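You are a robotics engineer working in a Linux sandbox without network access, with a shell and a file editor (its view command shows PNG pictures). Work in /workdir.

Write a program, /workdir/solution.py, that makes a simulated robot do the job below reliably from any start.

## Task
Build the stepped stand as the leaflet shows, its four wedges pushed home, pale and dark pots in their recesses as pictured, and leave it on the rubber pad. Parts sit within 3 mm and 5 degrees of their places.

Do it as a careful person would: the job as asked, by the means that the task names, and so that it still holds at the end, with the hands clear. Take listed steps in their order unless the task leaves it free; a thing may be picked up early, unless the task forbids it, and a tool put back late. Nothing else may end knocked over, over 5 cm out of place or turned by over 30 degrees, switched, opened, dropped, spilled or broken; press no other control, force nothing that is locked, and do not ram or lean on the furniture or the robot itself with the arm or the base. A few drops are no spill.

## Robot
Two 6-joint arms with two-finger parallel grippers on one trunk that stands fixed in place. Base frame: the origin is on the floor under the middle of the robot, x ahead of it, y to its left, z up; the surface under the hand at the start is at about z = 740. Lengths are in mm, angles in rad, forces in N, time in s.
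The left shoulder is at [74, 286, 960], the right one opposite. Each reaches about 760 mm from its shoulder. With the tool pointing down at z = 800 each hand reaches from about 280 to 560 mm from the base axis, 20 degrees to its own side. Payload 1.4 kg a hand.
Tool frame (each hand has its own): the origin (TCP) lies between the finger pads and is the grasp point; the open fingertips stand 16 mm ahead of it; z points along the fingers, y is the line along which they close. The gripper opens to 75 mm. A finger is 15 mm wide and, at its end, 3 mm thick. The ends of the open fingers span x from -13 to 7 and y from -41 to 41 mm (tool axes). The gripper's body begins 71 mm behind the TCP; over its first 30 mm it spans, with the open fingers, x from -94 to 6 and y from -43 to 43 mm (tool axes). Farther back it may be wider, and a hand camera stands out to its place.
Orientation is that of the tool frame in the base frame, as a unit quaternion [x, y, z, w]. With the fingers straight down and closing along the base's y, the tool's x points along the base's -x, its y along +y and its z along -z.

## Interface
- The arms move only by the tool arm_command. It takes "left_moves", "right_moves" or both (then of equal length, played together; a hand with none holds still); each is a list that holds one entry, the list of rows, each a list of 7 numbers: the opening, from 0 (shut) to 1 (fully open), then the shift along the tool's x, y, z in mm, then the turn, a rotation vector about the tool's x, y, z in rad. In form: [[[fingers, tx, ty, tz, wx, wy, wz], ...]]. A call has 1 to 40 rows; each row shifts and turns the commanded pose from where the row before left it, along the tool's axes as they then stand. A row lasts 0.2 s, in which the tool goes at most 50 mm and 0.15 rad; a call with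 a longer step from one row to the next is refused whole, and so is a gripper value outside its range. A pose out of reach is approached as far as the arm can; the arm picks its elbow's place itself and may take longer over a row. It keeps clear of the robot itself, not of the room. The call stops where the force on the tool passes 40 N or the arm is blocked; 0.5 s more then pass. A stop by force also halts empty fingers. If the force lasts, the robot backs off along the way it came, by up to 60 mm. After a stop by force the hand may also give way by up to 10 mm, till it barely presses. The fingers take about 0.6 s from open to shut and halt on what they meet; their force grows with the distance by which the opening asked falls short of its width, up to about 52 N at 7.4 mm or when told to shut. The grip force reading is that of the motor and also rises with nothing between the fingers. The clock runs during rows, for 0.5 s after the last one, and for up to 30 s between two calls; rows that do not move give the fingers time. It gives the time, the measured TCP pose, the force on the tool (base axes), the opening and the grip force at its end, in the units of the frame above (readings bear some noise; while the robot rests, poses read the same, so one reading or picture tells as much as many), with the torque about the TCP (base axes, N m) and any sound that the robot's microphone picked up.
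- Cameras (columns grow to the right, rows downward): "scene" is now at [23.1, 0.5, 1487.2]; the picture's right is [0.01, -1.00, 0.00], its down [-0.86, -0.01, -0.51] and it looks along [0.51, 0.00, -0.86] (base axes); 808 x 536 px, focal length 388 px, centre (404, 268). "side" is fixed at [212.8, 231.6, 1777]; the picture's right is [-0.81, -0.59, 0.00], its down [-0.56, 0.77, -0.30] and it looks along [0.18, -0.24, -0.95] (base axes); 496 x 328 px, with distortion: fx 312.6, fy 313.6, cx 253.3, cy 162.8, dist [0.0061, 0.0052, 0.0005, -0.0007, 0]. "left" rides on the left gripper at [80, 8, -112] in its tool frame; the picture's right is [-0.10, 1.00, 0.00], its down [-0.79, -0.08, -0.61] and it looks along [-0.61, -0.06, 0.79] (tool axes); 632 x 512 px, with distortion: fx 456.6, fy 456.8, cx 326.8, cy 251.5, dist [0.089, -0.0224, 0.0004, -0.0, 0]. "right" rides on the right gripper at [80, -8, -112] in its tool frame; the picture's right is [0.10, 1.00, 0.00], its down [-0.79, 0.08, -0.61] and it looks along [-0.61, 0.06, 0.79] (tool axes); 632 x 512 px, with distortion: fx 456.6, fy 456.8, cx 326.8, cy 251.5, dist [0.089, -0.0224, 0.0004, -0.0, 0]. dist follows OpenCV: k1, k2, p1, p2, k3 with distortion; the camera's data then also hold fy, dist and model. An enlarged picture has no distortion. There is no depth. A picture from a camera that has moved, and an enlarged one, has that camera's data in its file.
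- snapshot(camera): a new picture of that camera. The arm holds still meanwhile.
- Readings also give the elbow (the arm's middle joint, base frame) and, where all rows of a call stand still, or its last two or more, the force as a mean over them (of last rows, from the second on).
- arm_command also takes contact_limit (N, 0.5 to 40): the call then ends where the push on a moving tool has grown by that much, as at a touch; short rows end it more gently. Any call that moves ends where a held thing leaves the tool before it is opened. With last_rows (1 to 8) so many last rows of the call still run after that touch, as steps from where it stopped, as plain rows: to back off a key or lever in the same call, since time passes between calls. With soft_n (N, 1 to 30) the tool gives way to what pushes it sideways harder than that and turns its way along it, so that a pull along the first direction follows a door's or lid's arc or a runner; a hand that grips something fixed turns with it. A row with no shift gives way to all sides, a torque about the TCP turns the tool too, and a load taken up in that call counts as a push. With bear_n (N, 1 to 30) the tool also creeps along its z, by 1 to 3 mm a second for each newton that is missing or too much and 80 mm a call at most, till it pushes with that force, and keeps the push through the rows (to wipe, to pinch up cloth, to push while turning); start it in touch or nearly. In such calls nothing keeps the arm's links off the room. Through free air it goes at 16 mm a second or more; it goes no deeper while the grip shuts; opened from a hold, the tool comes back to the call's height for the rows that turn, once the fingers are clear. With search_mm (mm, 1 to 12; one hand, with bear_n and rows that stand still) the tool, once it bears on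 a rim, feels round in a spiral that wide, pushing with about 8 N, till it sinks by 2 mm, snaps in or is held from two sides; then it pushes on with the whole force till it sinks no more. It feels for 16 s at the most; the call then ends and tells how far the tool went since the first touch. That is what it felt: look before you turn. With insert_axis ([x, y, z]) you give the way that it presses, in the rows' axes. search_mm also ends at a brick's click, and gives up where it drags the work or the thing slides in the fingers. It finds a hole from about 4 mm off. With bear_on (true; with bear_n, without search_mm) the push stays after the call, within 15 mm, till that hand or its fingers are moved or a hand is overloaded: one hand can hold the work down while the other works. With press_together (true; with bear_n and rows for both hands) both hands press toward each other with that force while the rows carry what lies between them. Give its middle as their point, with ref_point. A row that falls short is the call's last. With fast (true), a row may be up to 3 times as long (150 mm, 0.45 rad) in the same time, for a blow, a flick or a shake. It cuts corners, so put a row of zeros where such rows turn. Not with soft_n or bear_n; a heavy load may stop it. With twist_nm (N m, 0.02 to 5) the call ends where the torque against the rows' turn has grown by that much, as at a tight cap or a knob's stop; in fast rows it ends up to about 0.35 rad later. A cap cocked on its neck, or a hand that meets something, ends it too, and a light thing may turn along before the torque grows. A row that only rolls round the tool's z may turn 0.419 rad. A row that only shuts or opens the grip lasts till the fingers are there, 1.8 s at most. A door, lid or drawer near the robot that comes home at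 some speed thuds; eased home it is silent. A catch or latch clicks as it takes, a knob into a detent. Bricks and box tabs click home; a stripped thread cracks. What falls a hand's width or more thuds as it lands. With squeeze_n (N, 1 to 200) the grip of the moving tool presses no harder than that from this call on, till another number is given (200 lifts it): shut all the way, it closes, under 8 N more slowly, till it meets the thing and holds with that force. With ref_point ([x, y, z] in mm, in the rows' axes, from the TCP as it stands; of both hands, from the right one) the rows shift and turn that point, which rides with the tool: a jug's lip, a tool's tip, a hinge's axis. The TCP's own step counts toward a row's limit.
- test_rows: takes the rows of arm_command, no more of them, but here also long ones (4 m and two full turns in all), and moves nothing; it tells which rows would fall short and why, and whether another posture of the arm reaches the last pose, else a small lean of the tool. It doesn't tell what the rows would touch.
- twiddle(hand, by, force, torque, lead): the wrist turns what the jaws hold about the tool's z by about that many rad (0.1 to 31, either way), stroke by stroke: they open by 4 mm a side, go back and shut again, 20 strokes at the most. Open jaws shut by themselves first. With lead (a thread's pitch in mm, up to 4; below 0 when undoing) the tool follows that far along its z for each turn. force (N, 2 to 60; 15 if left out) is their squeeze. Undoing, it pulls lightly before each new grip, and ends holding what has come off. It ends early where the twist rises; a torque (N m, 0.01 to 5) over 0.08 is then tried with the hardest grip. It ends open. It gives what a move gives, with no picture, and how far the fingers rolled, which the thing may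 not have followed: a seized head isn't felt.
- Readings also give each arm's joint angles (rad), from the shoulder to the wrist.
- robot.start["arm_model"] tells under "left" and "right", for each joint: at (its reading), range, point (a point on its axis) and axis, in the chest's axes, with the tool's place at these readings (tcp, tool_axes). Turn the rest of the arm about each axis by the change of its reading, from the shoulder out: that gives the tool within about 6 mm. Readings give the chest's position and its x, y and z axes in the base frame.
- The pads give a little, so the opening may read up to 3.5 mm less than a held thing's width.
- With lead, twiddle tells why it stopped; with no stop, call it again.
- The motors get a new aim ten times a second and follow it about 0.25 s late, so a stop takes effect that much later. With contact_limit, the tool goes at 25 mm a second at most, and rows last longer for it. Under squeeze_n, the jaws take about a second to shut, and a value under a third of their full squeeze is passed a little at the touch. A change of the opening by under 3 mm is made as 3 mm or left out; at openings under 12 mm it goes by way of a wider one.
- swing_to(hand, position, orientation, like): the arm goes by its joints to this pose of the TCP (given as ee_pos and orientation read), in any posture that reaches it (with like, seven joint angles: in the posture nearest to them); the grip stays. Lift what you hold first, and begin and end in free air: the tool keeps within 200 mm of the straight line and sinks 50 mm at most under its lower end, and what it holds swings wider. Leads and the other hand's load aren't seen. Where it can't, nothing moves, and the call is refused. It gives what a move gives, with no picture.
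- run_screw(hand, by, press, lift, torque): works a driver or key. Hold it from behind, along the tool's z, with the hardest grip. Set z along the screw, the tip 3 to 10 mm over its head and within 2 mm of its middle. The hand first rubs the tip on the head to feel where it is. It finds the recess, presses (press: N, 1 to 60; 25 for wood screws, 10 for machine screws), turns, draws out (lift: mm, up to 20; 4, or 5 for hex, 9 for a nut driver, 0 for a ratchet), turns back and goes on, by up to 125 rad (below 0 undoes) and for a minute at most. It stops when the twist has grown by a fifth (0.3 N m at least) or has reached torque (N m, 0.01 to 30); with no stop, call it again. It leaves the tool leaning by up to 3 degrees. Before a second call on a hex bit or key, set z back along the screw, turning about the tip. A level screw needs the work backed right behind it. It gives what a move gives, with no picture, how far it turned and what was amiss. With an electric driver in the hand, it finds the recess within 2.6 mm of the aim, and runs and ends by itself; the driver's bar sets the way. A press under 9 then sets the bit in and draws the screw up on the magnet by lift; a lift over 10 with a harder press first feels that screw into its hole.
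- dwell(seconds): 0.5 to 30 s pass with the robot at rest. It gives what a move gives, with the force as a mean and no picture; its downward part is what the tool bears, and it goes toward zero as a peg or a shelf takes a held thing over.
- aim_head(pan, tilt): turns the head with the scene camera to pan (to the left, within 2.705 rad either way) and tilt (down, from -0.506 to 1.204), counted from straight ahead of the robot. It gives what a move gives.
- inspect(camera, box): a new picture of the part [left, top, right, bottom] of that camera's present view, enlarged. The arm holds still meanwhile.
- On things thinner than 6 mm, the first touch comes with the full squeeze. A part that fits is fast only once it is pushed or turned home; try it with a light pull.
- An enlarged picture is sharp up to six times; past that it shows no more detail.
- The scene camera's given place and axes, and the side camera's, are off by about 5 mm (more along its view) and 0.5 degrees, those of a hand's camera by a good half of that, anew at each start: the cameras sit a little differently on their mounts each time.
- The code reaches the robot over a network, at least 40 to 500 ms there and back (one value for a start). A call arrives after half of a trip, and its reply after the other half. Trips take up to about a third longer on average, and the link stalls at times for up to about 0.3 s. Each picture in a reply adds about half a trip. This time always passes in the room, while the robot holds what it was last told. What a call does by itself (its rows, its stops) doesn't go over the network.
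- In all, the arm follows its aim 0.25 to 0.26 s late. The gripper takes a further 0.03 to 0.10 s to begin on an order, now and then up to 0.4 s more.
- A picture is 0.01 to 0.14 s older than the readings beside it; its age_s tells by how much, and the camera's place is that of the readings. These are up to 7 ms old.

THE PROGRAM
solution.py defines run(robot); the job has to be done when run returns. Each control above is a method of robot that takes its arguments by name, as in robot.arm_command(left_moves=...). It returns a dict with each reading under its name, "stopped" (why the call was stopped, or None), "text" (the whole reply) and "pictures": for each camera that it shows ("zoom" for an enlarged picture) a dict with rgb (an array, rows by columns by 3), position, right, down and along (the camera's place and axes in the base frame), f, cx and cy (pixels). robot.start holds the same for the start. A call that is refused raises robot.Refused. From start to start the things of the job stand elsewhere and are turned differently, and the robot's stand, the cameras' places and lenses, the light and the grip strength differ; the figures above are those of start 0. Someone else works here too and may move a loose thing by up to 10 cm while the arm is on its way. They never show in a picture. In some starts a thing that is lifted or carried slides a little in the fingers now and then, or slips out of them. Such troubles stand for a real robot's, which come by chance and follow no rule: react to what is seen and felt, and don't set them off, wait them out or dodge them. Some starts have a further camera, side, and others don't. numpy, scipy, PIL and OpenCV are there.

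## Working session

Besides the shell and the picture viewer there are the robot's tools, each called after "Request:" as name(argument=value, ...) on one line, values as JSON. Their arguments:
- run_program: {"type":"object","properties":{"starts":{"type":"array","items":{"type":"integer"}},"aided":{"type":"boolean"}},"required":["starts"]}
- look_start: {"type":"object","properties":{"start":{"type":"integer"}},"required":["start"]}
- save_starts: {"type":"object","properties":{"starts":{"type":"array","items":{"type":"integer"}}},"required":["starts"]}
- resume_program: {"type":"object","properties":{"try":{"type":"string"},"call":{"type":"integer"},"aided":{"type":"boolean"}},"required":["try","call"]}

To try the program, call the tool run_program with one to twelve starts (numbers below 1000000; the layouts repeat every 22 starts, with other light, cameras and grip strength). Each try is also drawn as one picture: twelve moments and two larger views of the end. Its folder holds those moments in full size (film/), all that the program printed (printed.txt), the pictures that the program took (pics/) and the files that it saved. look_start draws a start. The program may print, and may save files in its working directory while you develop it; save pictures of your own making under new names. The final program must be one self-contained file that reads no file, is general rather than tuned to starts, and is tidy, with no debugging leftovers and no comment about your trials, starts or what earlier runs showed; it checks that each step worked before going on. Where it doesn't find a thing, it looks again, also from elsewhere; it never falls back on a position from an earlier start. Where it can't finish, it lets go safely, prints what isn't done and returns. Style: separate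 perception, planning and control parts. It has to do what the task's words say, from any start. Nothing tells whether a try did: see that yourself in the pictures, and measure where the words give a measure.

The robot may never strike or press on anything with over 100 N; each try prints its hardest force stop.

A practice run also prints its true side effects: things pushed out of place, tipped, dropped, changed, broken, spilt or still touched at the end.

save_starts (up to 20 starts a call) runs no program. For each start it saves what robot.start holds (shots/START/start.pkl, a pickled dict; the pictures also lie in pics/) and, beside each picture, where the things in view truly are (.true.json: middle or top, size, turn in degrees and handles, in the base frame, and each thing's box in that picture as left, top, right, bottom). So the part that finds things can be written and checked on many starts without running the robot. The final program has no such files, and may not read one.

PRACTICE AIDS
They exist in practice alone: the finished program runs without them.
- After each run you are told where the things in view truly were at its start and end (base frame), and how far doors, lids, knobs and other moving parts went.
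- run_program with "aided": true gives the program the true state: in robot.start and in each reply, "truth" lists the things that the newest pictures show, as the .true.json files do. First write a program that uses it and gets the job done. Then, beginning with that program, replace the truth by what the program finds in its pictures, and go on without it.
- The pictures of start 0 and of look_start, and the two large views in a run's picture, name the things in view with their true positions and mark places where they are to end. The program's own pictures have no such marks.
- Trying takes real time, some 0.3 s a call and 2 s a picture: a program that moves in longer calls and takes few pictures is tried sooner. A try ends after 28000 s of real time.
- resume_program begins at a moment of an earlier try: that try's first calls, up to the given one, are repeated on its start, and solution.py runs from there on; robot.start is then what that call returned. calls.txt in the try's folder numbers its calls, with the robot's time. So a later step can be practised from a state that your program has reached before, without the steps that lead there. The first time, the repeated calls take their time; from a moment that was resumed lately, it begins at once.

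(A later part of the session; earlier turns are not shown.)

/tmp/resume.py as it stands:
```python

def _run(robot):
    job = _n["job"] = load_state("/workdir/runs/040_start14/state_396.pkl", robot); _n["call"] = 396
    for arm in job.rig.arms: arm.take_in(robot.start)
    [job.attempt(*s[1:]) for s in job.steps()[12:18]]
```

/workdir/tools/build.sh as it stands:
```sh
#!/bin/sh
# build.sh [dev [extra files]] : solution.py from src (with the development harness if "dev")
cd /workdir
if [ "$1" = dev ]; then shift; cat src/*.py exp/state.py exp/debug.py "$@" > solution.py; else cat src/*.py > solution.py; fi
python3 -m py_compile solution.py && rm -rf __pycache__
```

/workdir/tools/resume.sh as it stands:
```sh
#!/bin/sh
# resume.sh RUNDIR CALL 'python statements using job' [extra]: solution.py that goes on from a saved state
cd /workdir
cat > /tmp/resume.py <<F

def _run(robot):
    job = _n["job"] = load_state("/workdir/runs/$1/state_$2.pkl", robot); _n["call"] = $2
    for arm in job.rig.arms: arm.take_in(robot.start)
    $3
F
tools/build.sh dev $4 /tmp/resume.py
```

```bash
cd /workdir && sed -n 318,522p src/j_job.py
```

```text
    def shift(self, arm, part, grasps, later):
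        """Rakes a flat part nearer, or drags a shelf away from the trunk, to where the hand can span it."""
        hands, start = self.hands, part.T if part.T[0, 0] > 0 else part.T @ part.shape.symmetries[1]
        for way in sorted([*range(-200, -10, 10), *range(20, 80, 10)], key=abs):
            goal = start @ pose(X * (way + math.copysign(12, way)))
            part.T = start @ pose(X * way)
            fits = self.room_at(part, goal, 4) and hands.choose(arm, part, grasps, later)
            part.T = start
            means = rakes(part.shape) if way < 0 else rim_grasps() * (part.shape is SHELF)
            grasp = fits and hands.choose(arm, part, means, [shifted(goal, 3 * Z)], turnable=False)
            if grasp:
                return hands.slide(arm, part, grasp, goal, pinch=way > 0)
        raise Trouble("the %s is out of reach" % part.name)

    def room_at(self, part, T, room):
        others = [b for b in self.world.things() + self.world.fences[:1] if b is not part and b.shape is not TABLE]
        return Obstacles(others).clearance([(part.shape, T, 0)], room) >= room

    def easiest(self, arm, parts, grasps, later, ignore):
        """Of like parts, the one that is best taken next."""
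        def rank(part):
            grasp = self.hands.choose(arm, part, grasps, later, ignore)
            if grasp:
                return grasp.merit
            return -60 if self.hands.choose(arm, part, grasps, (), ignore) else -100 - part.T[0, 3]

        return max(parts, key=rank) if len(parts) > 1 else parts[0]

    def free_places(self, part, side=-1):
        """Where there is room on the table at one side of the pad, the nearest place first."""
        places = [self.world.pad.T @ pose((x, side * y, TABLE_Z - PAD_Z))
                  for x in range(-100, 240, 30) for y in range(190, 400, 30)]
        places = [T for T in places if self.room_at(part, T, 22)]
        return sorted(places, key=lambda T: np.linalg.norm(T[:3, 3] - part.T[:3, 3]))

    def spots(self, part, taker):
        """Where a part may be set down for a new grip."""
        if part.shape is not WEDGE:
            return self.free_places(part)
        spots = [self.frame[2 + index].T @ pose((0, y, 6), rot(Z * math.radians(turn)))
                 for index, y, turn in ((1, 0, 0), (0, 0, 90), (0, 40, -30), (0, 0, 0))]
        return spots[taker is self.right:]

    def choose_at(self, spot, arm, part, *needs):
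        """The grasp that a hand would choose if a part were at a spot."""
        holder, start, part.parent, part.local = part.parent, part.local, None, spot
        grasp = self.hands.choose(arm, part, *needs)
        part.parent, part.local = holder, start
        return grasp

    def nearer_arms(self, part):
        return self.rig.arms[::1 if part.T[1, 3] > self.world.pad.T[1, 3] + 60 else -1]

    def pass_on(self, taker, part, grasps, later, ignore, doubt):
        """Sets a part down where a hand can take it the way it is needed."""
        hands = self.hands
        giver = self.right if self.right.held else self.nearer_arms(part)[0]
        self.make_way()
        for spot in self.spots(part, taker):
            second = self.choose_at(spot, taker, part, grasps, later, ignore)
            if second and giver.held:
                first = hands.planner(giver, ignore).ease([hands.tool_for(giver, T) for T in above(spot)])
            else:
                first = second and hands.choose(giver, part, wedge_grasps() if part.shape is WEDGE else grasps,
                                                above(spot), ignore)
            if first:
                break
        else:
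            raise Trouble("the %s can't be brought to its place" % part.name)
        if not giver.held:
            hands.take(giver, part, first, doubt)
            hands.lift(giver, 25)
        hands.set_down(giver, spot)
        if taker is not giver:
            hands.park(giver)

    def ways_up(self, part):
        """Each hand, grasp and spot for standing a fallen part up; then those for laying it where that can be done."""
        grasps, usual = fallen_grasps(part.shape), pot_grasps() if part.shape is POT else wedge_grasps()
        turns = [pose(R=rot(Z * k * math.pi / 6)) for k in range(12)]

        def stands(start, means, place):
            spots = (place @ turn for turn in turns)
            ways = ((self.choose_at(start, arm, part, means, above(spot)), spot) for spot in spots)
            return next(((grasp, spot) for grasp, spot in ways if grasp and self.choose_at(spot, arm, part, usual)), None)

        for at_once, arm in itertools.product((True, False), self.nearer_arms(part)):
            means = [grasp for grasp in grasps if self.hands.choose(arm, part, [grasp])]
            tops = [b.T @ pose(Z * b.shape.high[2]) for b in self.world.of(RACK) + self.frame[2:] if part.shape is WEDGE]
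            for place in (tops[1:] + self.free_places(part, arm.sign)[::2] + tops[:1]) * bool(means):
                if at_once:
                    way = stands(part.T, means, place)
                    if way:
                        yield arm, self.hands.choose(arm, part, [way[0]], above(way[1])), way[1]
                    continue
                for spot in (place @ turn @ lying(part.shape) for turn in turns[3:10]):
                    grasp = self.hands.choose(arm, part, means, above(spot))
                    if grasp and stands(spot, grasps, place):
                        yield arm, grasp, spot

    def stand_up(self, part):
        for _ in range(3):
            if not fallen(part.T):
                return
            for arm, grasp, spot in itertools.islice(self.ways_up(part), 1):
                self.hands.take(arm, part, grasp, resting_doubt(part.T))
                self.hands.lift(arm, 25)
                self.hands.set_down(arm, spot)
                self.hands.park(arm)
        raise Trouble("the %s can't be stood up" % part.name)

    # -- the frame

    def stand_board(self, arm, board, T):
        hands = self.hands
        if arm.held is not board:
            self.hold(arm, board, [T], spread((2, 1, 0.1), (2, 0.1, 0.5)))
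            hands.lift(arm, 30)
        hands.carry(arm, lambda: shifted(T, Z * 14), lambda: hands.measure(arm, scene=board.at(BOARD.corners)))
        hands.bring(arm, shifted(T, Z * 3))
        arm.load = None
        arm.glide([hands.tool_for(arm, shifted(T, -Z * 3))], 0.1)

    def hold(self, arm, board, later=(), doubt=spread((1, 1, 0.2), (1.5, 0.1, 0.5))):
        """Gets hold of a board where it stands."""
        if arm.held is not board:
            grasp = self.hands.choose(arm, board, board_grasps(), later)
            if not grasp:
                raise Trouble("a board can't be taken")
            self.hands.take(arm, board, grasp, doubt)

    def first_board(self):
        self.stand_board(self.right, self.boards[0], self.stand.T @ pose(-Y * BOARD_Y))

    def stretcher(self, x):
        hands, arm, board = self.hands, self.left, self.boards[0]
        tip = -Y * TENON_END

        def place(depth, up=1.0, droop=3.0):
            return board.T @ in_mortise(x, depth, up, droop)

        def measure():
            board.doubt, board.surprise = spread(0.3, 0.15), spread(1.5, 0.7)
            hands.measure(arm, [board], corners_of([board, part]))

        self.hold(self.right, board)
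        later = [place(-20, 0), place(TENON, 0)]
        self.review(STRETCHER)
        part = self.fetch(arm, self.loose(STRETCHER), stretcher_grasps(), later)
        hands.carry(arm, lambda: place(-20, 4), measure)
        joint = Joint(place, 16, Z, (1.1, 2.4), tip, -board.T[:3, 1], push=(3, 3), enough=2)
        hands.insert(arm, joint, measure)
        for beyond in (3, 7, 12):
            arm.glide([hands.tool_for(arm, place(TENON + beyond, 0.3))], 0.15)
            measure()
            self.note("home", joint.depth(part), arm.force)
            if joint.depth(part) > TENON - 1.5:
                break
        arm.glide([hands.tool_for(arm, place(TENON + 2, 0, DROOP))], 0.15)
        measure()
        self.note("lowered", apply(inv(board.T), part.at(tip)), arm.force)
        hands.let_go(arm)
        self.used.append(part)

    def second_board(self):
        if self.right.held is self.boards[0]:
            self.hands.let_go(self.right)
        self.hands.park(self.left)
        self.stand_board(self.right, self.boards[1], self.stand.T @ pose(Y * (TENON_END + 15)))
        self.hands.let_go(self.right)
        self.frame = [*self.boards, *sorted(self.world.of(STRETCHER), key=lambda b: b.T[0, 3])]

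    def measure_tenons(self, arm, loose=0.15):
        """Finds the stretchers that hang in the first board; loose is how far they may have been raised, in degrees."""
        first, second, *stretchers = self.frame
        first.doubt, first.surprise = hinged(spread((0.3, 0.3, 0.1), (0.3, 0.05, 0.2)), -6 * Y), spread(1.5, 1)
        for part in stretchers:
            part.doubt = hinged(spread((0.2, 0.4, 0.05), (loose, 0.05, 0.2)), -Y * BOARD_Y)
            part.surprise = hinged(spread((0.6, 2, 0.1), (2 * loose, 0.1, 1.2)), -Y * BOARD_Y)
        free = [first, *stretchers] + [second] * (arm.held is second)
        if not self.eyes.look(arm, free, stretchers, corners_of(stretchers + [second])):
            raise Trouble("the stretchers can't be made out")

    def tenon_ends(self):
        return np.array([part.at((0, TENON_END, -6)) for part in self.frame[2:]])

    def raise_tenons(self):
        """Tilts the first board back until the stretchers' free ends are higher than the second board's mortises."""
        hands, arm, (first, _, *stretchers) = self.hands, self.right, self.frame
        for part, x in zip(stretchers, MORTISE_X):
            part.parent, part.local = first, in_mortise(x, TENON, 0, DROOP)
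        upright, tilt = standing(first.T), 5.0
        for _ in range(6):
            T = turned(upright, upright[:3, 0] * math.radians(tilt), apply(upright, -6 * Y))
            arm.glide([hands.tool_for(arm, shifted(T, -4 * Z))], 0.15)
            self.measure_tenons(arm)
            short = PAD_Z + 31 - self.tenon_ends()[:, 2].mean()
            self.note("tilt", tilt, P6(first.T), short, *[P6(p.local) for p in stretchers], TRUE("stretcher"))
            if short < 1.5:
                return
            tilt += min(4.5, short / 3.3)
        raise Trouble("the stretchers' ends don't rise")

    def thread_on(self):
        """The second board leans back, reaches under the tenons' ends with its mortises' lower edges, scoops them up
```

```bash
cd /workdir && cat src/h_arm.py src/i_hands.py | head -c 29500
```

```text
# ---------------------------------------------------------------- control

class Lost(Trouble):
    """A part is not where it was, on the table or in a hand."""

    def __init__(self, part):
        super().__init__("the %s went astray" % part.name)
        self.part = part


class Rig:
    """The link to the robot; every reply brings both arms up to date."""

    def __init__(self, robot):
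        self.robot = robot
        self.arms = self.left, self.right = Arm(self, "left"), Arm(self, "right")

    def call(self, name, **arguments):
        try:
            reply = getattr(self.robot, name)(**arguments)
        except self.robot.Refused as refusal:
            raise Trouble(str(refusal))
        for arm in self.arms:
            arm.take_in(reply)
        return reply

    def picture(self, camera, box=None):
        reply = self.robot.snapshot(camera=camera) if box is None else self.robot.inspect(camera=camera, box=box)
        return next(iter(reply["pictures"].values()))


class Arm:
    """One arm. Poses given to it and told by it are true poses in the room, not readings."""

    STROKE = 75.0
    STIFFNESS = np.array([80.0, 80, 80, 10, 10, 10]) * 1000
    WRIST_GIVE = 0.003    # the turn of the hand that no reading shows, for each newton across its fingers

    def __init__(self, rig, side):
        start = rig.robot.start
        self.rig, self.side, self.sign = rig, side, 1 if side == "left" else -1
        self.kin = Kinematics(start["arm_model"][side], np.array(start["chest position"]))
        self.calibration = Calibration(self.kin, self.kin.inverse(hand_pose((400, 150 * self.sign, 820), X)))
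        self.tool = Body("hand", palm_shape(self.sign), np.eye(4))
        self.tool.surprise = spread(3.5, 0.6)
        self.fingers = [Body("finger", shape, np.eye(4), self.tool) for shape in FINGERS]
        self.link_solids = link_solids(self.kin)
        self.links = [Body("link", shape, T) for shape, T in self.link_solids]
        self.held = self.grasp = self.grip_width = self.source = self.effort = self.load = None
        self.take_in(start)
        self.camera = Body("camera", None, inv(self.read) @ camera_pose(start["pictures"][side]), self.tool,
                           spread((3, 3, 5), 0.35))
        self.aim, self.order = self.read, min(self.opening, self.STROKE)
        self.lead, self.sense, self.friction = np.zeros(6), np.zeros(6), np.array([2.5, 3.5, 2, 2.5, 3, 3.5]) / 1000

    def take_in(self, reply):
        self.angles = reply[self.side + "_joint angles"]
        self.q = np.array(self.angles)[[0, 1, 3, 4, 5, 6]]
        told = pose(reply[self.side + "_ee_pos"], Rotation.from_quat(reply[self.side + "_orientation"]).as_matrix())
        self.read = between(told, self.kin.forward(self.q), 0.5)
        self.opening = reply[self.side + "_opening"]
        self.force = np.array(reply[self.side + "_ft_force"])
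        self.calibration.follow(self.q, self.read)
        self.refresh()

    def refresh(self):
        self.tool.T = self.calibration.true_pose()
        for finger, (_, T) in zip(self.fingers, finger_poses(self.opening)):
            finger.local = T
        for link, frame, (_, T) in zip(self.links, self.kin.frames(self.q)[1:], self.link_solids):
            link.T = frame @ T

    def bodies(self):
        return [self.tool] + self.fingers + self.links

    def posture(self, T):
        return self.calibration.posture_for(T)

    def slack(self, T):
        return self.kin.slack(self.posture(T))

    def solids(self, T, opening):
        """The shapes of the hand and the links, their poses and their berths, if the tool were at this pose."""
        frames = self.kin.frames(self.posture(T))[1:]
        return [(shape, T @ local, 0) for shape, local in finger_poses(opening)] + [(self.tool.shape, T, 4)] \
            + [(shape, frame @ local, 6) for frame, (shape, local) in zip(frames, self.link_solids)]

    def _send(self, aims, **options):
        """Plays rows through the given aims."""
        rows = []
        for aim in aims:
            d, w = gap(self.aim, aim)
            n = 1 + int(max(np.linalg.norm(d) / 48, np.linalg.norm(w) / 0.145))
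            for i in range(n):
                step = inv(between(self.aim, aim, i / n)) @ between(self.aim, aim, (i + 1) / n)
                rows.append([self.order / self.STROKE, *map(float, step[:3, 3]), *map(float, rotvec(step))])
            self.aim = aim
        for i in range(0, len(rows), 40):
            reply = self.rig.call("arm_command", **{self.side + "_moves": [rows[i:i + 40]]}, **options)
            stopped = reply["stopped"] or "out of reach" in reply["text"] and "out of reach"
            if stopped:
                self.aim, self.lead = self.read, np.zeros(6)
                if not reply["stopped"]:
                    self._aim_at_rest()
                break
        for arm in self.rig.arms:
            if arm.held and (arm.opening < arm.grip_width - 3 or arm is self and "left the tool" in reply["text"]):
                raise Lost(arm.held)
        return stopped

    def _aim_at_rest(self):
        """Sets the motors' aim, which is not known after rows that fell short, to where the tool is."""
        self.rig.call("swing_to", hand=self.side, position=self.aim[:3, 3].tolist(), like=list(self.angles),
                      orientation=Rotation.from_matrix(self.aim[:3, :3]).as_quat().tolist())

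    def play(self, poses, efforts=None):
        """Sends the tool through poses, one to a row, and each with its own effort if these are given; tells why it was
        stopped, if it was."""
        postures = [self.posture(T) for T in poses]
        if any(q is None for q in postures):
            raise Trouble("a place is out of reach")
        aims = []
        for before, q, self.effort in zip([self.q] + postures, postures, efforts or [self.effort] * len(poses)):
            self.sense = np.clip(self.sense + (q - before) / 0.003, -1, 1)
            aims.append(self.kin.forward(q + self.lead + self.friction * self.sense + self._strain(q)))
        return self._send(aims)

    def _strain(self, q):
        """How far the soft joints must be asked beyond a posture to bear the load and to exert the effort there, each
        a force and the point of the tool at which it acts."""
        wrench = np.zeros(6)
        for force, point in filter(None, (self.load, self.effort)):
            wrench += np.r_[force, np.cross(self.kin.forward(q)[:3, :3] @ point, force)]
        return self.kin.jacobian(q).T @ wrench / self.STIFFNESS

    def bear(self):
        """Takes the held part's weight."""
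        weight, centre = self.held.shape.heft
        self.load = weight * Z, apply(self.held.local, centre)

    def glide(self, waypoints, pace=1.0):
        """Goes along straight lines through the waypoints, gently at their ends."""
        poses, A = [], self.tool.T
        for B in waypoints:
            d, w = gap(A, B)
            n = math.ceil(max(np.linalg.norm(d) / 26, np.linalg.norm(w) / 0.085) / pace + 0.6)
            poses += [between(A, B, 0.5 - 0.5 * math.cos(math.pi * i / n)) for i in range(1, n + 1)]
            A = B
        stopped = self.play(poses + [A] * 2)
        if stopped:
            raise Trouble("the %s arm was stopped: %s" % (self.side, stopped))

    def swing(self, T):
        """Goes to a pose with all joints turning evenly, so that none comes to its end on the way."""
        turn = self.posture(T) - self.q
        shares = 0.5 - 0.5 * np.cos(np.linspace(0, math.pi, 5 + int(np.abs(turn).max() / 0.06)))
        self.play([self.kin.forward(self.q + s * turn) for s in shares[1:]] + [T] * 2)

    def correct(self, T):
        """Learns from how the tool has missed the pose that it was sent to."""
        weights = np.array([1, 1, 1, 120, 120, 120])
        miss = np.linalg.lstsq(self.kin.jacobian(self.q) * weights[:, None], np.concatenate(gap(self.tool.T, T)) * weights,
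                               rcond=0.02)[0]
        self.lead = self.lead + 0.6 * miss * min(1, 0.04 / np.abs(miss).max())
        self.lead *= min(1, 0.05 / np.abs(self.lead).max())

    def settle(self, T, within=0.8, point=(0, 0, 0), tries=3):
        """Works off what friction and load leave between the tool, at a point of it, and a pose; never by force."""
        for _ in range(tries):
            miss = apply(T, point) - self.tool.at(point)
            if np.linalg.norm(miss) < within and np.linalg.norm(gap(self.tool.T, T)[1]) < 0.012 * within:
                return
            if np.linalg.norm(miss) > 6 and self.force @ unit(miss) < -10:
                self.relax()
                raise Trouble("the %s arm has met something" % self.side)
            self.correct(T)
            self.play([T] * 3)

    def move(self, T, within=0.8, point=(0, 0, 0), pace=0.5):
        self.glide([T], pace)
        self.settle(T, within, point)

    def retreat(self, way):
        """Shifts the tool, drawing it back along its fingers instead as far as the reach demands."""
        T = self.tool.T
        poses = [shifted(T, (1 - share) * way - share * np.linalg.norm(way) * T[:3, 2]) for share in (0, 0.25, 0.5, 0.75, 1)]
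        self.glide([next((T for T in poses if self.slack(T) > 0.08), max(poses, key=self.slack))], 0.5)

    def sink(self, height):
        """Goes down by so much, or until it touches."""
        self._send([shifted(self.aim, -Z * height)], contact_limit=6)

    def set_fingers(self, width):
        self.order = float(np.clip(width, 0, self.STROKE))
        self._send([self.aim])

    def relax(self):
        """Lets the tool stop pressing on anything."""
        self.sense, self.lead, self.effort, self.load = np.zeros(6), 0.5 * self.lead, None, None
        self.play([self.tool.T] * 2)


# ---------------------------------------------------------------- control: taking, carrying and letting go

PINCH = np.array([-1.0, 0.0, 11.0])
HOVER = 45.0


class Grasp:
    """A pose of the tool in a part's frame: the fingertips pinch over a point and reach down to its level. The faces
    that they meet may slope; the hand may be tipped or turned against them, and they come round as it closes. All that
    may be given in another frame that the part bears."""

    def __init__(self, point, front, width, lean, tip=0.0, merit=0.0, spare=14.0, slope=0.0, turn=0.0, frame=np.eye(4)):
        T = hand_pose((0, 0, 0), rot(Z * math.radians(turn)) @ front, lean, slope + tip)
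        self.width, self.opening, self.merit = width, min(width + spare, Arm.STROKE), merit
        self.axis, self.point = (frame @ hand_pose((0, 0, 0), front, 0, slope))[:3, 1], apply(frame, point)
        lowest = min(apply(T @ local, shape.solids[0])[:, 2].min() for shape, local in finger_poses(self.opening))
        self.T = frame @ shifted(T, np.subtract(point, (*apply(T, PINCH)[:2], lowest)))
        self.closed = turned(self.T, np.cross(self.T[:3, 1], self.axis), apply(self.T, PINCH))


class Joint:
    """How a part goes into its place."""

    def __init__(self, path, home, across, play, point=(0, 0, 0), way=-Z, push=(0, 1.5), rock=None, aside=0.0, lee=0.0,
                 enough=1.5, tight=False):
        self.path, self.home, self.way = path, home, way    # its pose at each depth, its last depth, its direction
        self.point, self.across, self.play = point, across, play    # what enters, the tight way, play that and the other way
        self.push, self.aside = push, aside    # the forces to enter and to go home; the side to keep to meanwhile
        self.lee = lee    # a shift that leads away from the rim
        self.rock = rock    # the sideways forces, the tight and the other way, with which it may be rocked
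        self.tight = tight    # whether it resists from the mouth on, as a rim does
        self.entered = min(0.5 * home, 3.0 if tight else 6.0)    # the depth that is past the rim
        self.enough = enough    # what may lack at home

    def depth(self, part):
        return (part.at(self.point) - apply(self.path(0), self.point)) @ self.way

    def miss(self, part):
        return part.at(self.point) - apply(self.path(self.depth(part)), self.point)

    def reached(self, part, slack=0.0):
        return self.depth(part) > self.home - self.enough - slack

    def seats(self, part):
        """Whether a part that has been let go sits well enough."""
        proud = (apply(self.path(self.home), part.shape.corners) - part.at(part.shape.corners)) @ self.way
        return proud.mean() < self.enough + 1.2 and proud.max() < self.enough + 2.5 and np.linalg.norm(self.miss(part)) < 4.5


class Hands:
    """Moves of the arms that are planned round the room and checked by the cameras."""

    def __init__(self, rig, world, eyes):
        self.rig, self.world, self.eyes = rig, world, eyes

    def planner(self, arm, ignore=(), opening=None):
        return Planner(arm, self.world, [a for a in self.rig.arms if a is not arm], ignore, opening)

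    def travel(self, arm, T, ignore=()):
        route = self.planner(arm, ignore).route(T)
        arm.lead = 0.5 * arm.lead
        arm.glide(route, 0.8 if arm.held else 1.0)
        arm.settle(T, 4.0)

    def carry(self, arm, place, measure):
        """Takes the held part to the pose that place() gives, and measures it before it sinks in among other things."""
        self.travel(arm, self.planner(arm).clear_above(self.tool_for(arm, place())))
        measure()
        if np.linalg.norm(gap(arm.held.T, place())[0]) > 8:
            arm.move(self.tool_for(arm, place()), 4.0)
            measure()

    def withdraw(self, arm):
        """Stops pressing and rises clear."""
        arm.relax()
        if arm.held:
            arm.bear()
        arm.glide([self.planner(arm).clear_above(arm.tool.T)], 0.4)

    def rest_pose(self, arm):
        if arm.sign > 0:
            return hand_pose((300, 400, 1000), X, 15)
        return hand_pose((290, self.world.pad.T[1, 3] - 350, 1015), X, 15)

    def park(self, arm):
        if np.linalg.norm(gap(arm.tool.T, self.rest_pose(arm))[0]) > 30:
            self.travel(arm, self.rest_pose(arm))

    def choose(self, arm, part, grasps, later=(), ignore=(), turnable=True):
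        """The best grasp that can be taken where the part is and kept at its later poses, or None. A part that looks
        the same from several sides is renamed to suit."""
        now, then = self.planner(arm, ignore), self.planner(arm, [part, *ignore])
        best, top, start = None, -np.inf, part.T
        for grasp in sorted(grasps, key=lambda g: -g.merit):
            if grasp.merit + 30 <= top:
                break
            now.opening = then.opening = grasp.opening
            kept = None
            for symmetry in part.shape.symmetries[:None if turnable else 1]:
                ease = now.ease([shifted(start @ symmetry @ grasp.T, Z * up) for up in (3, HOVER)])
                if ease > 0 and grasp.merit + ease > top:
                    kept = then.ease([T @ grasp.closed for T in later]) if kept is None else kept
                    if kept > 0 and grasp.merit + min(ease, kept) > top:
                        best, top, part.T = grasp, grasp.merit + min(ease, kept), start @ symmetry
        return best

    def sight(self, arm, part, hidden=False):
        """Measures a part with the hand's camera, where the fingers may hide it, and makes sure that those about it have
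        not been moved."""
        if not self.eyes.look(arm, [part], [] if hidden else [part], expect=[part]):
            raise Lost(part)
        for other in self.eyes.absent:
            if self.eyes.misses(self.eyes.scene_view(corners_of([other])), other):
                raise Lost(other)

    def approach(self, arm, part, grasp, doubt):
        """Sets the open fingers to a grasp, finding the part again from close by."""
        arm.order = grasp.opening
        self.travel(arm, self.planner(arm).clear_above(shifted(part.T @ grasp.T, Z * HOVER)))
        part.doubt, part.surprise = doubt, 6 * doubt
        self.sight(arm, part)
        arm.move(shifted(part.T @ grasp.T, Z * 16), 1.5)
        part.doubt = part.doubt + 0.1 * doubt
        self.sight(arm, part, hidden=True)
        arm.move(shifted(part.T @ grasp.T, Z * 2.5), 1.5)
        arm.move(part.T @ grasp.T, 0.9, PINCH)

    def slide(self, arm, part, grasp, T, pinch):
        """Moves a flat part over the table to a pose, pinched or only with the fingertips behind it."""
        self.approach(arm, part, grasp, ON_TABLE)
        slack = T[:3, 0] * (0 if pinch else 8)
        if pinch:
            arm.set_fingers(0)
        arm.glide([shifted(T @ grasp.T, -slack)], 0.25)
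        if pinch:
            arm.set_fingers(grasp.opening)
        arm.glide([T @ grasp.T, shifted(T @ grasp.T, Z * HOVER)], 0.5)
        part.T, part.doubt = T, 2 * ON_TABLE
        self.sight(arm, part)

    def take(self, arm, part, grasp, doubt=ON_TABLE):
        """Closes the fingers on a part."""
        self.approach(arm, part, grasp, doubt)
        arm.set_fingers(0)
        if not grasp.width - 4.5 < arm.opening < grasp.width + 3:
            arm.set_fingers(grasp.opening)
            arm.retreat(Z * HOVER)
            raise Trouble("the fingers have missed the %s" % part.name) if part.parent else Lost(part)
        arm.held, arm.grip_width, arm.grasp, arm.source = part, arm.opening, grasp, part.T
        part.attach(arm.tool)
        across = part.local[:3, :3] @ grasp.axis
        part.local = turned(part.local, np.cross(across, Y * np.sign(across[1])), PINCH)
        part.local = shifted(part.local, -Y * apply(part.local, grasp.point)[1])
        part.surprise = hinged(along(spread((4, 0.5, 4), (1.2, 6, 1.2)), part.local), apply(inv(part.local), PINCH))
        part.doubt = spread(0.4, 0.6) + 0.02 * part.surprise

    def lift(self, arm, height):
        arm.bear()
        arm.glide([shifted(arm.tool.T, Z * height)], 0.4)
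        self.measure(arm)

    def measure(self, arm, others=(), scene=None):
        """Finds the held part in the hand, and other bodies with it."""
        part, usual, before = arm.held, arm.held.surprise, arm.held.local
        for part.surprise, faintest in ((usual, 0.45), (6 * usual, 0.25)):
            seen = self.eyes.look(arm, [part, *others], [], scene, [part], faintest)
            if seen:
                break
            scene = corners_of([part]) if scene is None else scene
        part.surprise = usual
        if not seen:
            raise Trouble("the %s can't be made out in the hand" % part.name)
        middle = apply(part.local, part.shape.middle)
        moved, sight = middle - apply(before, part.shape.middle), unit(middle - arm.camera.local[:3, 3])
        if part.shape is WEDGE and np.linalg.norm(moved) < 3.5:    # too thin for its size to tell its distance
            part.local = shifted(part.local, -(moved @ sight) * sight)

    def tool_for(self, arm, T):
        """The pose of the tool that gives the held part this pose."""
        return T @ inv(arm.held.local)

    def bring(self, arm, T, point=(0, 0, 0), within=0.8):
        """Takes the held part straight to a pose, most exactly at a point of it."""
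        arm.move(self.tool_for(arm, T), within, apply(arm.held.local, point))

    def line_up(self, arm, joint, measure, offset):
        """Brings the held part to just before its opening, always the same way, so that the joints' friction repeats."""
        for again in range(6):
            poses = [self.tool_for(arm, shifted(joint.path(depth), offset)) for depth in (-5, -5, -5, -3.8, -2.6, -1.6, -1.3, -1.3)]
            arm.play(poses)
            arm.correct(poses[-1])
            measure()
            miss, allowed = joint.miss(arm.held) - offset, 1 + 0.15 * again
            self.note("line", miss, joint.depth(arm.held))
            if (np.abs([miss @ joint.across, np.linalg.norm(miss)]) < 0.55 * allowed * np.array(joint.play)).all():
                return

    def drive(self, arm, joint, offset, vigour=1.0):
        """Slides the held part into its joint, pressing the harder the less it advances and keeping it from tilting."""
        part, force, twist = arm.held, 0.0, np.zeros(3)
        side = joint.aside * (joint.depth(part) < 0.75 * joint.home)
        for _ in range(30):
            before = joint.depth(part)
            aside = side * (force > 0) * min(1.5 * vigour ** 2 + 0.15 * force, 5)
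            arm.effort = force * joint.way + aside, apply(part.local, joint.point)
            steps = (1, 2, 3, 4, 4) if force else (1.2, 2.4, 3.6, 4.8, 6, 6)
            poses = [shifted(joint.path(min(before + step, joint.home + 1)), offset) for step in steps]
            bend = min(vigour, 1.5) * Arm.WRIST_GIVE * np.cross(arm.tool.T[:3, 2], force * joint.way)
            arm.play([self.tool_for(arm, turned(T, twist + bend, apply(T, joint.point))) for T in poses])
            depth = joint.depth(part)
            tilt = gap(part.T, joint.path(depth))[1] + bend
            twist = np.clip(0.8 * twist + 0.6 * tilt, -0.1, 0.1) * (force > 0)
            self.note("drive", force, depth, joint.miss(part), np.degrees(tilt), arm.force)
            if depth < before + 2:
                most = vigour * joint.push[int(depth > 0.3 * joint.home)]
                if force >= most:
                    break
                force = min(most, force + max(3, force / 2))
        arm.effort = None
        arm.play([self.tool_for(arm, joint.path(joint.depth(part) - 0.3 * force))] * 4)

    def rock(self, arm, joint):
        """Rocks the held part sideways, more and more, under a light push, so that what rests on a rim slips in."""
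        part, rows = arm.held, np.arange(1, 41)
        ways = np.array([joint.across, np.cross(joint.way, joint.across)]) * np.c_[list(joint.rock)]
        circle = np.c_[np.cos(rows * math.pi / 7), np.sin(rows * math.pi / 7)]
        forces = 1.5 * joint.way + np.interp(rows, (0, 28, 36, 40), (0.3, 1, 1, 0))[:, None] * circle @ ways
        arm.play([self.tool_for(arm, joint.path(min(joint.depth(part) + 2, joint.home)))] * len(rows),
                 [(force, apply(part.local, joint.point)) for force in forces])
        self.note("rocked", joint.depth(part), joint.miss(part))

    def seat(self, arm, joint, measure, offset=0.0, vigour=1.0):
        """Drives the held part in and works it on from where it sticks; tells whether it is in its joint to stay."""
        part = arm.held
        self.drive(arm, joint, offset, vigour)
        measure()
        self.note("driven", joint.depth(part), TRUE(part.name))
        for vigour in (1.45, 1.9, 2.4) if joint.tight else (1.25, 1.5):
            if joint.reached(part) or not (joint.rock or joint.tight) and joint.depth(part) < joint.entered:
                break
            if joint.rock:
                self.rock(arm, joint)
            self.drive(arm, joint, 0, vigour)
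            measure()
            self.note("driven again", joint.depth(part), TRUE(part.name))
        return joint.reached(part, 0.7) if joint.rock else joint.depth(part) > joint.entered

    def insert(self, arm, joint, measure):
        """Lines the held part up by sight and pushes it home; where it stays on the rim, tries again a little aside."""
        self.bring(arm, joint.path(-5), joint.point, 2.0)
        tries = (0, 1), (0, 1.2), (1, 1.2), (-1, 1.2), (2, 1.2), (-2, 1.2), (0, 1.5), (1, 1.5), (-1, 1.5)
        for side, vigour in tries[:4 if joint.rock else None]:
            offset = 1.2 * side * joint.play[0] * joint.across + (vigour > 1) * joint.lee
            self.line_up(arm, joint, measure, offset)
            if self.seat(arm, joint, measure, offset, vigour):
                return
            self.bring(arm, joint.path(-6), joint.point, 2.5)
        raise Trouble("the %s does not go into its place" % arm.held.name)

    def set_down(self, arm, T):
        """Sets the held part on a level surface, and lets it settle between the fingers."""
        part = arm.held
        self.carry(arm, lambda: shifted(T, Z * 14), lambda: self.measure(arm))
        self.bring(arm, shifted(T, Z * 3))
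        arm.load = None
        arm.glide([self.tool_for(arm, shifted(T, -Z * 2))], 0.1)
        self.let_go(arm, gently=True)
        part.T = pose((*part.T[:2, 3], T[2, 3]), rot(Z * yaw_of(part.T @ inv(T))) @ T[:3, :3])
        part.doubt = resting_doubt(T)
        self.sight(arm, part)

    def note(self, *values):
        pass

    def let_go(self, arm, parent=None, way=Z * HOVER, gently=False):
        part = arm.held
        arm.relax()
        part.attach(parent)
        arm.held, part.surprise = None, spread(2, 2)
        if gently:
            arm.set_fingers(arm.grasp.width + 5.5)
        arm.set_fingers(arm.grasp.opening)
        arm.retreat(way)

    def lay_aside(self, arm):
        """Frees a hand. What it holds aloft goes back to where it was taken or else down onto what is below."""
        def height():
            return corners_of([arm.held])[:, 2].min() - TABLE_Z

        with contextlib.suppress(Trouble):
            if height() > 12:
                self.withdraw(arm)
                self.set_down(arm, arm.source)
        if arm.held:
            arm.sink(max(0, height() - 4))
            self.let_go(arm)

    def forget(self, arm):
        """Gives up a part that has left the hand."""
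        part, arm.held = arm.held, None
        part.attach(None)
        arm.relax()
        arm.set_fingers(arm.grasp.opening)
        arm.retreat(Z * 20)
        part.T = pose((*part.T[:2, 3], TABLE_Z - part.shape.low[2]), rot(Z * yaw_of(part.T)))
```

```bash
cd /workdir && cat exp/state.py exp/debug.py | head -120; for s in 32 58 33 26; do echo == $s; grep STATE runs/044_start$s/log.txt | awk '{printf "%s:%s:%s ", $1,$2,$NF}' | cut -c1-900; echo; done; cat tools/notes.sh tools/span.sh
```

```text
import pickle
def _known(): return {id(v): k for k, v in globals().items() if isinstance(v, Shape) or (isinstance(v, type) and v.__module__ == Job.__module__)} | {id(f): "FINGERS[%d]" % i for i, f in enumerate(FINGERS)}
def save_state(job, path):
    names = _known() | {id(job.rig.robot): "robot"}
    class P(pickle.Pickler):
        def persistent_id(self, o): return names.get(id(o))
    with open(path, "wb") as f: P(f).dump(job)
def load_state(path, robot=None):
    class U(pickle.Unpickler):
        def persistent_load(self, n): return robot if n == "robot" else eval(n)
    with open(path, "rb") as f: return U(f).load()


# ======== development harness ========
import time, traceback, pickle
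np.set_printoptions(precision=1, suppress=True, linewidth=200)
_log = open("log.txt", "w"); _n = dict(call=0, fit=0, t=0.0)
def LOG(*a):
    _log.write("[%d %.0fs] " % (_n["call"], _n["t"]) + " ".join(("%.2f" % v if isinstance(v, float) else str(v)) for v in a) + "\n"); _log.flush()
def P6(T): return "%s %s" % (T[:3, 3], np.degrees(rotvec(T)))
Job.note = Hands.note = lambda self, *a: LOG("NOTE", *a)
_moves, _aims, _truths = [], {}, []
_goal = {}
_play = Arm.play
def play(self, poses, *a):
    _goal[self.side] = poses[-1]
    return _play(self, poses, *a)
Arm.play = play
_send = Arm._send
def send(self, aims, **k):
    _aims[self.side] = [self.kin.inverse(T) for T in aims]
    return _send(self, aims, **k)
Arm._send = send
_replies = open("replies.pkl", "wb")
def _record(name, r):
    r = {k: v for k, v in r.items() if k != "truth"}
    r["pictures"] = {k: {a: b for a, b in p.items() if a != "rgb"} for k, p in r.get("pictures", {}).items()}
    pickle.dump((_n["call"], name, r), _replies); _replies.flush()
_call = Rig.call
def call(self, name, **kw):
    r = _call(self, name, **kw); _n["call"] += 1; _n["t"] = r["t"]; _record(name, r)
    extra = [l for l in r["text"].split("\n") if l and not l.startswith(("t:", "left_", "right_", "chest", "head", "left joints", "right joints"))]
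    if name == "arm_command":
        for a in self.arms:
            if a.side + "_moves" in kw:
                _moves.append(dict(side=a.side, q=a.q, held=a.held and a.held.name, aims=_aims.get(a.side), n=_n["call"], F=a.force, goal=a.side in _goal and a.posture(_goal[a.side]), lead=a.lead, sense=a.sense, miss=a.side in _goal and gap(a.tool.T, _goal[a.side])[0]))
                LOG(" ", a.side[0], len(kw[a.side + "_moves"][0]), "at", a.tool.T[:3, 3], "miss", (gap(a.tool.T, _goal[a.side])[0] if a.side in _goal else ""), "F", a.force, "o", a.opening, *extra)
    else: LOG(name, *extra)
    return r
Rig.call = call
_pic = Rig.picture
def picture(self, camera, box=None):
    _n["call"] += 1
    r = self.robot.snapshot(camera=camera) if box is None else self.robot.inspect(camera=camera, box=box)
    _record(camera, r); _n["truth"] = r.get("truth"); _truths.append((_n["call"], _n["t"], camera, _n["truth"], {a.side: (a.tool.T, a.held and a.held.name) for a in self.arms}))
    return next(iter(r["pictures"].values()))
def TRUE(word):
    t = _n.get("truth") or []
    t = t.get("things", t) if isinstance(t, dict) else t
    return " ".join("%s yaw %s tilt %s z %s;" % (x.get("centre"), x.get("yaw"), x.get("tilt"), x.get("foot_top_z")) for x in t if word in x["name"]) if isinstance(t, list) else str(t)[:300]
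Rig.picture = picture
def _draw(fit, view):
    im = np.clip(255 * (view.rgb[..., ::-1] / 255.) ** (1 / 1.3), 0, 255).astype(np.uint8).copy(); k = 0
    for t in fit.traces:
        v = fit.votes[k:k + len(t)]; k += len(t)
        if t.view is not view: continue
        for p, s in zip(view.project(t.body.at(t.local))[0], v):
            c = (0, 255, 0) if s > 0.5 else (0, 255, 255) if s > 0.2 else (0, 0, 255)
            cv2.circle(im, tuple(int(x) for x in np.rint(p * 16)), 14, c, -1, cv2.LINE_AA, 4)
    return im
_solve = Fit.solve
def solve(self):
    t0 = time.process_time(); _solve(self); _n["fit"] += 1; self.number = _n["fit"]
    LOG("  fit %d %.1fs" % (_n["fit"], time.process_time() - t0), " ".join("%d/%.2f" % self.support(view=v) for v in self.views[:3]), "|",
        "; ".join("%s %d/%.2f d%s %s" % (b.name, *self.support(b), d[:3], np.degrees(d[3:])) for b, d in list(zip(self.free, self.state.reshape(-1, 6)))[:4]))
    if len(self.views) <= 3 and self.traces:
        for i, v in enumerate(self.views): cv2.imwrite("f%03d_%d.jpg" % (_n["fit"], i), _draw(self, v), [cv2.IMWRITE_JPEG_QUALITY, 88])
    return self
Fit.solve = solve
_SAVE = ('attempt',)
def _trace(cls, name):
    f = getattr(cls, name)
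    def g(self, *a, **k):
        t0 = time.process_time()
        LOG(">", name, *[getattr(v, "name", getattr(v, "side", "")) for v in a])
        if cls is Job and name in _SAVE:
            save_state(self, "state_%d.pkl" % _n["call"]); LOG("STATE", a[0].__name__, *a[1:], "step", self.done)
        r = f(self, *a, **k)
        if name == "choose": LOG("  chose", r and (r.point, "lean %.0f" % np.degrees(np.arccos(-r.T[2, 2])), "merit %.1f" % r.merit), "%.1fs" % (time.process_time() - t0))
        if name == "route": LOG("  route", [np.round(T[:3, 3]).tolist() for T in r], "%.1fs" % (time.process_time() - t0))
        return r
    g.__name__ = name; setattr(cls, name, g)
for _c, _names in ((Job, [n for n, f in vars(Job).items() if callable(f) and not isinstance(f, staticmethod) and n not in ("note", "__init__", "bridge", "end_joints", "wedge_joints", "slacken", "loose", "steps", "around", "room_at", "tenon_ends", "make_way")]), (Hands, ("choose", "take", "let_go")), (Planner, ("route",))):
    for _m in _names: _trace(_c, _m)
_Job_init = Job.__init__
def _init(self, robot):
    _Job_init(self, robot); _n["job"] = self
Job.__init__ = _init
_run = run
def run(robot):
    try: _run(robot)
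    except BaseException:
        LOG('\n'.join(l for l in traceback.format_exc().split('\n') if l.strip(' ~^') and ' in g' not in l and 'f(self, *a' not in l)); print(_n["call"], "step", _n["job"].done, traceback.format_exc().strip().split('\n')[-1][-120:])
    save_state(_n["job"], "state_%d.pkl" % _n["call"]); _n["job"].rig.picture("scene")
    for b in _n["job"].world.things(): LOG("END", b.name, P6(b.T))
    pickle.dump(_moves, open("moves.pkl", "wb")); pickle.dump(_truths, open("truths.pkl", "wb"))
    LOG("cpu %.0f" % time.process_time())
_wary = Eyes.wary_fit
def wary(self, *a):
    r = _wary(self, *a); LOG("  took", "calm" if r.number < _n["fit"] else "WIDE", r.number); return r
Eyes.wary_fit = wary
_looks = []
_learn = Calibration.learn
def learn(self, seen, doubt):
    _looks.append(dict(n=_n["call"], side="left" if self.kin.base[1] > 0 else "right", q=self.q, read=self.read, seen=seen, doubt=doubt, prior=self.true_pose(), before=self.tool_doubt(), play=self.play,
                       F=[a.force for a in _n["job"].rig.arms if a.calibration is self][0], held=[a.held and a.held.name for a in _n["job"].rig.arms if a.calibration is self][0]))
    pickle.dump(_looks, open("looks.pkl", "wb"))
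    return _learn(self, seen, doubt)
== 32
[0:0s]:0 [25:33s]:1 [31:33s]:2 [40:68s]:3 [57:91s]:4 [96:149s]:5 [157:236s]:6 [184:281s]:7 [219:332s]:8 [239:365s]:9 [242:365s]:10 

== 58
[0:0s]:0 [25:35s]:1 [31:35s]:2 [40:71s]:3 [58:96s]:4 [111:176s]:5 [182:271s]:6 [209:316s]:7 [260:384s]:8 [280:417s]:9 [283:417s]:10 [344:500s]:11 [427:638s]:12 [655:963s]:13 

== 33
[0:0s]:0 [25:39s]:1 [31:39s]:2 [40:78s]:3 [57:106s]:4 [105:188s]:5 [169:296s]:6 [197:354s]:7 [243:427s]:8 [263:465s]:9 [266:465s]:10 [315:544s]:11 [409:714s]:12 

== 26
[0:0s]:0 [25:36s]:1 [31:36s]:2 [40:73s]:3 [61:104s]:4 [105:174s]:5 [162:264s]:6 [188:316s]:7 [245:399s]:8 [265:434s]:9 [268:434s]:10 [356:566s]:11 [434:703s]:12 [514:838s]:13 [598:980s]:14 [647:1061s]:15 [691:1132s]:16 [752:1240s]:17 [852:1396s]:18 [854:1396s]:19 [881:1438s]:20 [920:1506s]:21 [955:1567s]:22 [1007:1675s]:23 

#!/bin/bash
# notes.sh RUN [pattern] [width] [from step pattern]: the notes of a run's log (RUN = 037 or 037_start3)
case $1 in *start*) D=/workdir/runs/$1;; *) D=$(ls -d /workdir/runs/$1_start*);; esac
for d in $D; do echo "== $(basename $d)"; sed -n "/${4:-.}/,\$p" $d/log.txt | grep -E "${2:-NOTE|STATE|chose|Error|Trouble|File}" | sed 's/\[[0-9.]*, -[234][0-9.]*, 765.0\] yaw [^;]*;//g; s/NOTE //; s/  */ /g; s/\[ /[/g; s/np.int64//g; s/\.0,/,/g; s/\.0\]/]/g' | cut -c1-${3:-150}; done 2>&1 | head -${N:-70}
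#!/bin/bash
# span.sh RUN_startN FROM TO [width] [exclude]: the log between two calls (only the fits that were taken)
awk -v a=$2 -v b=$3 '{split(substr($1,2),n," "); c=n[1]+0} c>=a && c<=b { if ($3=="fit") {f[$4]=$0; if ($0 !~ /\| hand/) print} else if ($3=="took") {if (f[$5] ~ /\| hand/) print f[$5], $4} else print }' /workdir/runs/$1/log.txt | grep -vE "${5:-> (route|choose)}" | sed 's/  */ /g; s/\[ /[/g; s/\[[0-9.]*, -\?[0-9.]*, [0-9.]*\] yaw.*//; s/ [0-9]*s\]/]/; s/ [0-9.]*s / /; s/NOTE //; s/\([0-9]\)\. /\1 /g; s/\([0-9]\)\.\]/\1]/g' | cut -c1-${4:-140} | head -${N:-60}
```

```bash
cd /workdir && tools/resume.sh 044_start32 242 'job.world.trunk = job.world.fences[-1]; job.steps = (lambda s: lambda: s[:14])(job.steps()); _st = job.steps; del job.steps; [job.attempt(*s[1:]) for job.done, s in list(enumerate(_st()))[10:14]]' && tail -5 solution.py
```

```text
def _run(robot):
    job = _n["job"] = load_state("/workdir/runs/044_start32/state_242.pkl", robot); _n["call"] = 242
    for arm in job.rig.arms: arm.take_in(robot.start)
    job.world.trunk = job.world.fences[-1]; job.steps = (lambda s: lambda: s[:14])(job.steps()); _st = job.steps; del job.steps; [job.attempt(*s[1:]) for job.done, s in list(enumerate(_st()))[10:14]]
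```

Request:
resume_program(try="044_start32", call=242, aided=true)

```text
start 32: the program ran to its end; ended at 1197 s after 566 calls; force stops 0; side effects: none; picture: runs/045_start32/film.png
truly, at the start (base frame, mm): rubber pad top [415.0, -50.0, 744.0], turned -90.0 degrees; stepped side board middle [399.0, -229.0, 847.0], turned 0.0 degrees; stepped side board middle [399.0, -281.0, 847.0], turned 0.0 degrees; tenoned stretcher middle [557.0, 102.0, 746.0], turned 89.0 degrees; tenoned stretcher middle [651.0, 254.0, 746.0], turned -87.0 degrees; wedge middle [570.0, -309.0, 765.0], turned 0.0 degrees; wedge middle [570.0, -343.0, 765.0], turned 0.0 degrees; wedge middle [570.0, -377.0, 765.0], turned 0.0 degrees; wedge middle [570.0, -411.0, 765.0], turned 0.0 degrees; step shelf middle [323.0, 210.0, 745.0], turned -87.0 degrees; pale little pot middle [313.0, -376.0, 768.0], turned 46.0 degrees; dark little pot middle [307.0, -465.0, 768.0], turned -101.0 degrees; step shelf middle [413.0, 210.0, 745.0], turned -88.0 degrees; dark little pot middle [702.0, -420.0, 768.0], turned 166.0 degrees; pale little pot middle [395.0, -427.0, 768.0], turned -107.0 degrees; step shelf middle [494.0, 232.0, 745.0], turned -90.0 degrees
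truly, at the end (base frame, mm): rubber pad top [415.0, -50.0, 744.0], turned -90.0 degrees; stepped side board middle [399.0, -146.0, 846.0], turned -3.0 degrees; stepped side board middle [411.0, 25.0, 846.0], turned -3.0 degrees; tenoned stretcher middle [464.0, -64.0, 772.0], turned 87.0 degrees; tenoned stretcher middle [341.0, -57.0, 772.0], turned -93.0 degrees; wedge middle [335.0, -156.0, 778.0], turned 86.0 degrees; wedge middle [347.0, 43.0, 779.0], turned -92.0 degrees; wedge middle [458.0, -164.0, 780.0], turned -94.0 degrees; wedge middle [470.0, 36.0, 778.0], turned -93.0 degrees; step shelf middle [323.0, 211.0, 745.0], turned -87.0 degrees; pale little pot middle [313.0, -376.0, 768.0], turned 46.0 degrees; dark little pot middle [307.0, -465.0, 768.0], turned -101.0 degrees; step shelf middle [413.0, 210.0, 745.0], turned -88.0 degrees; dark little pot middle [702.0, -420.0, 768.0], turned 166.0 degrees; pale little pot middle [395.0, -427.0, 768.0], turned -107.0 degrees; step shelf middle [494.0, 232.0, 745.0], turned -90.0 degrees
```

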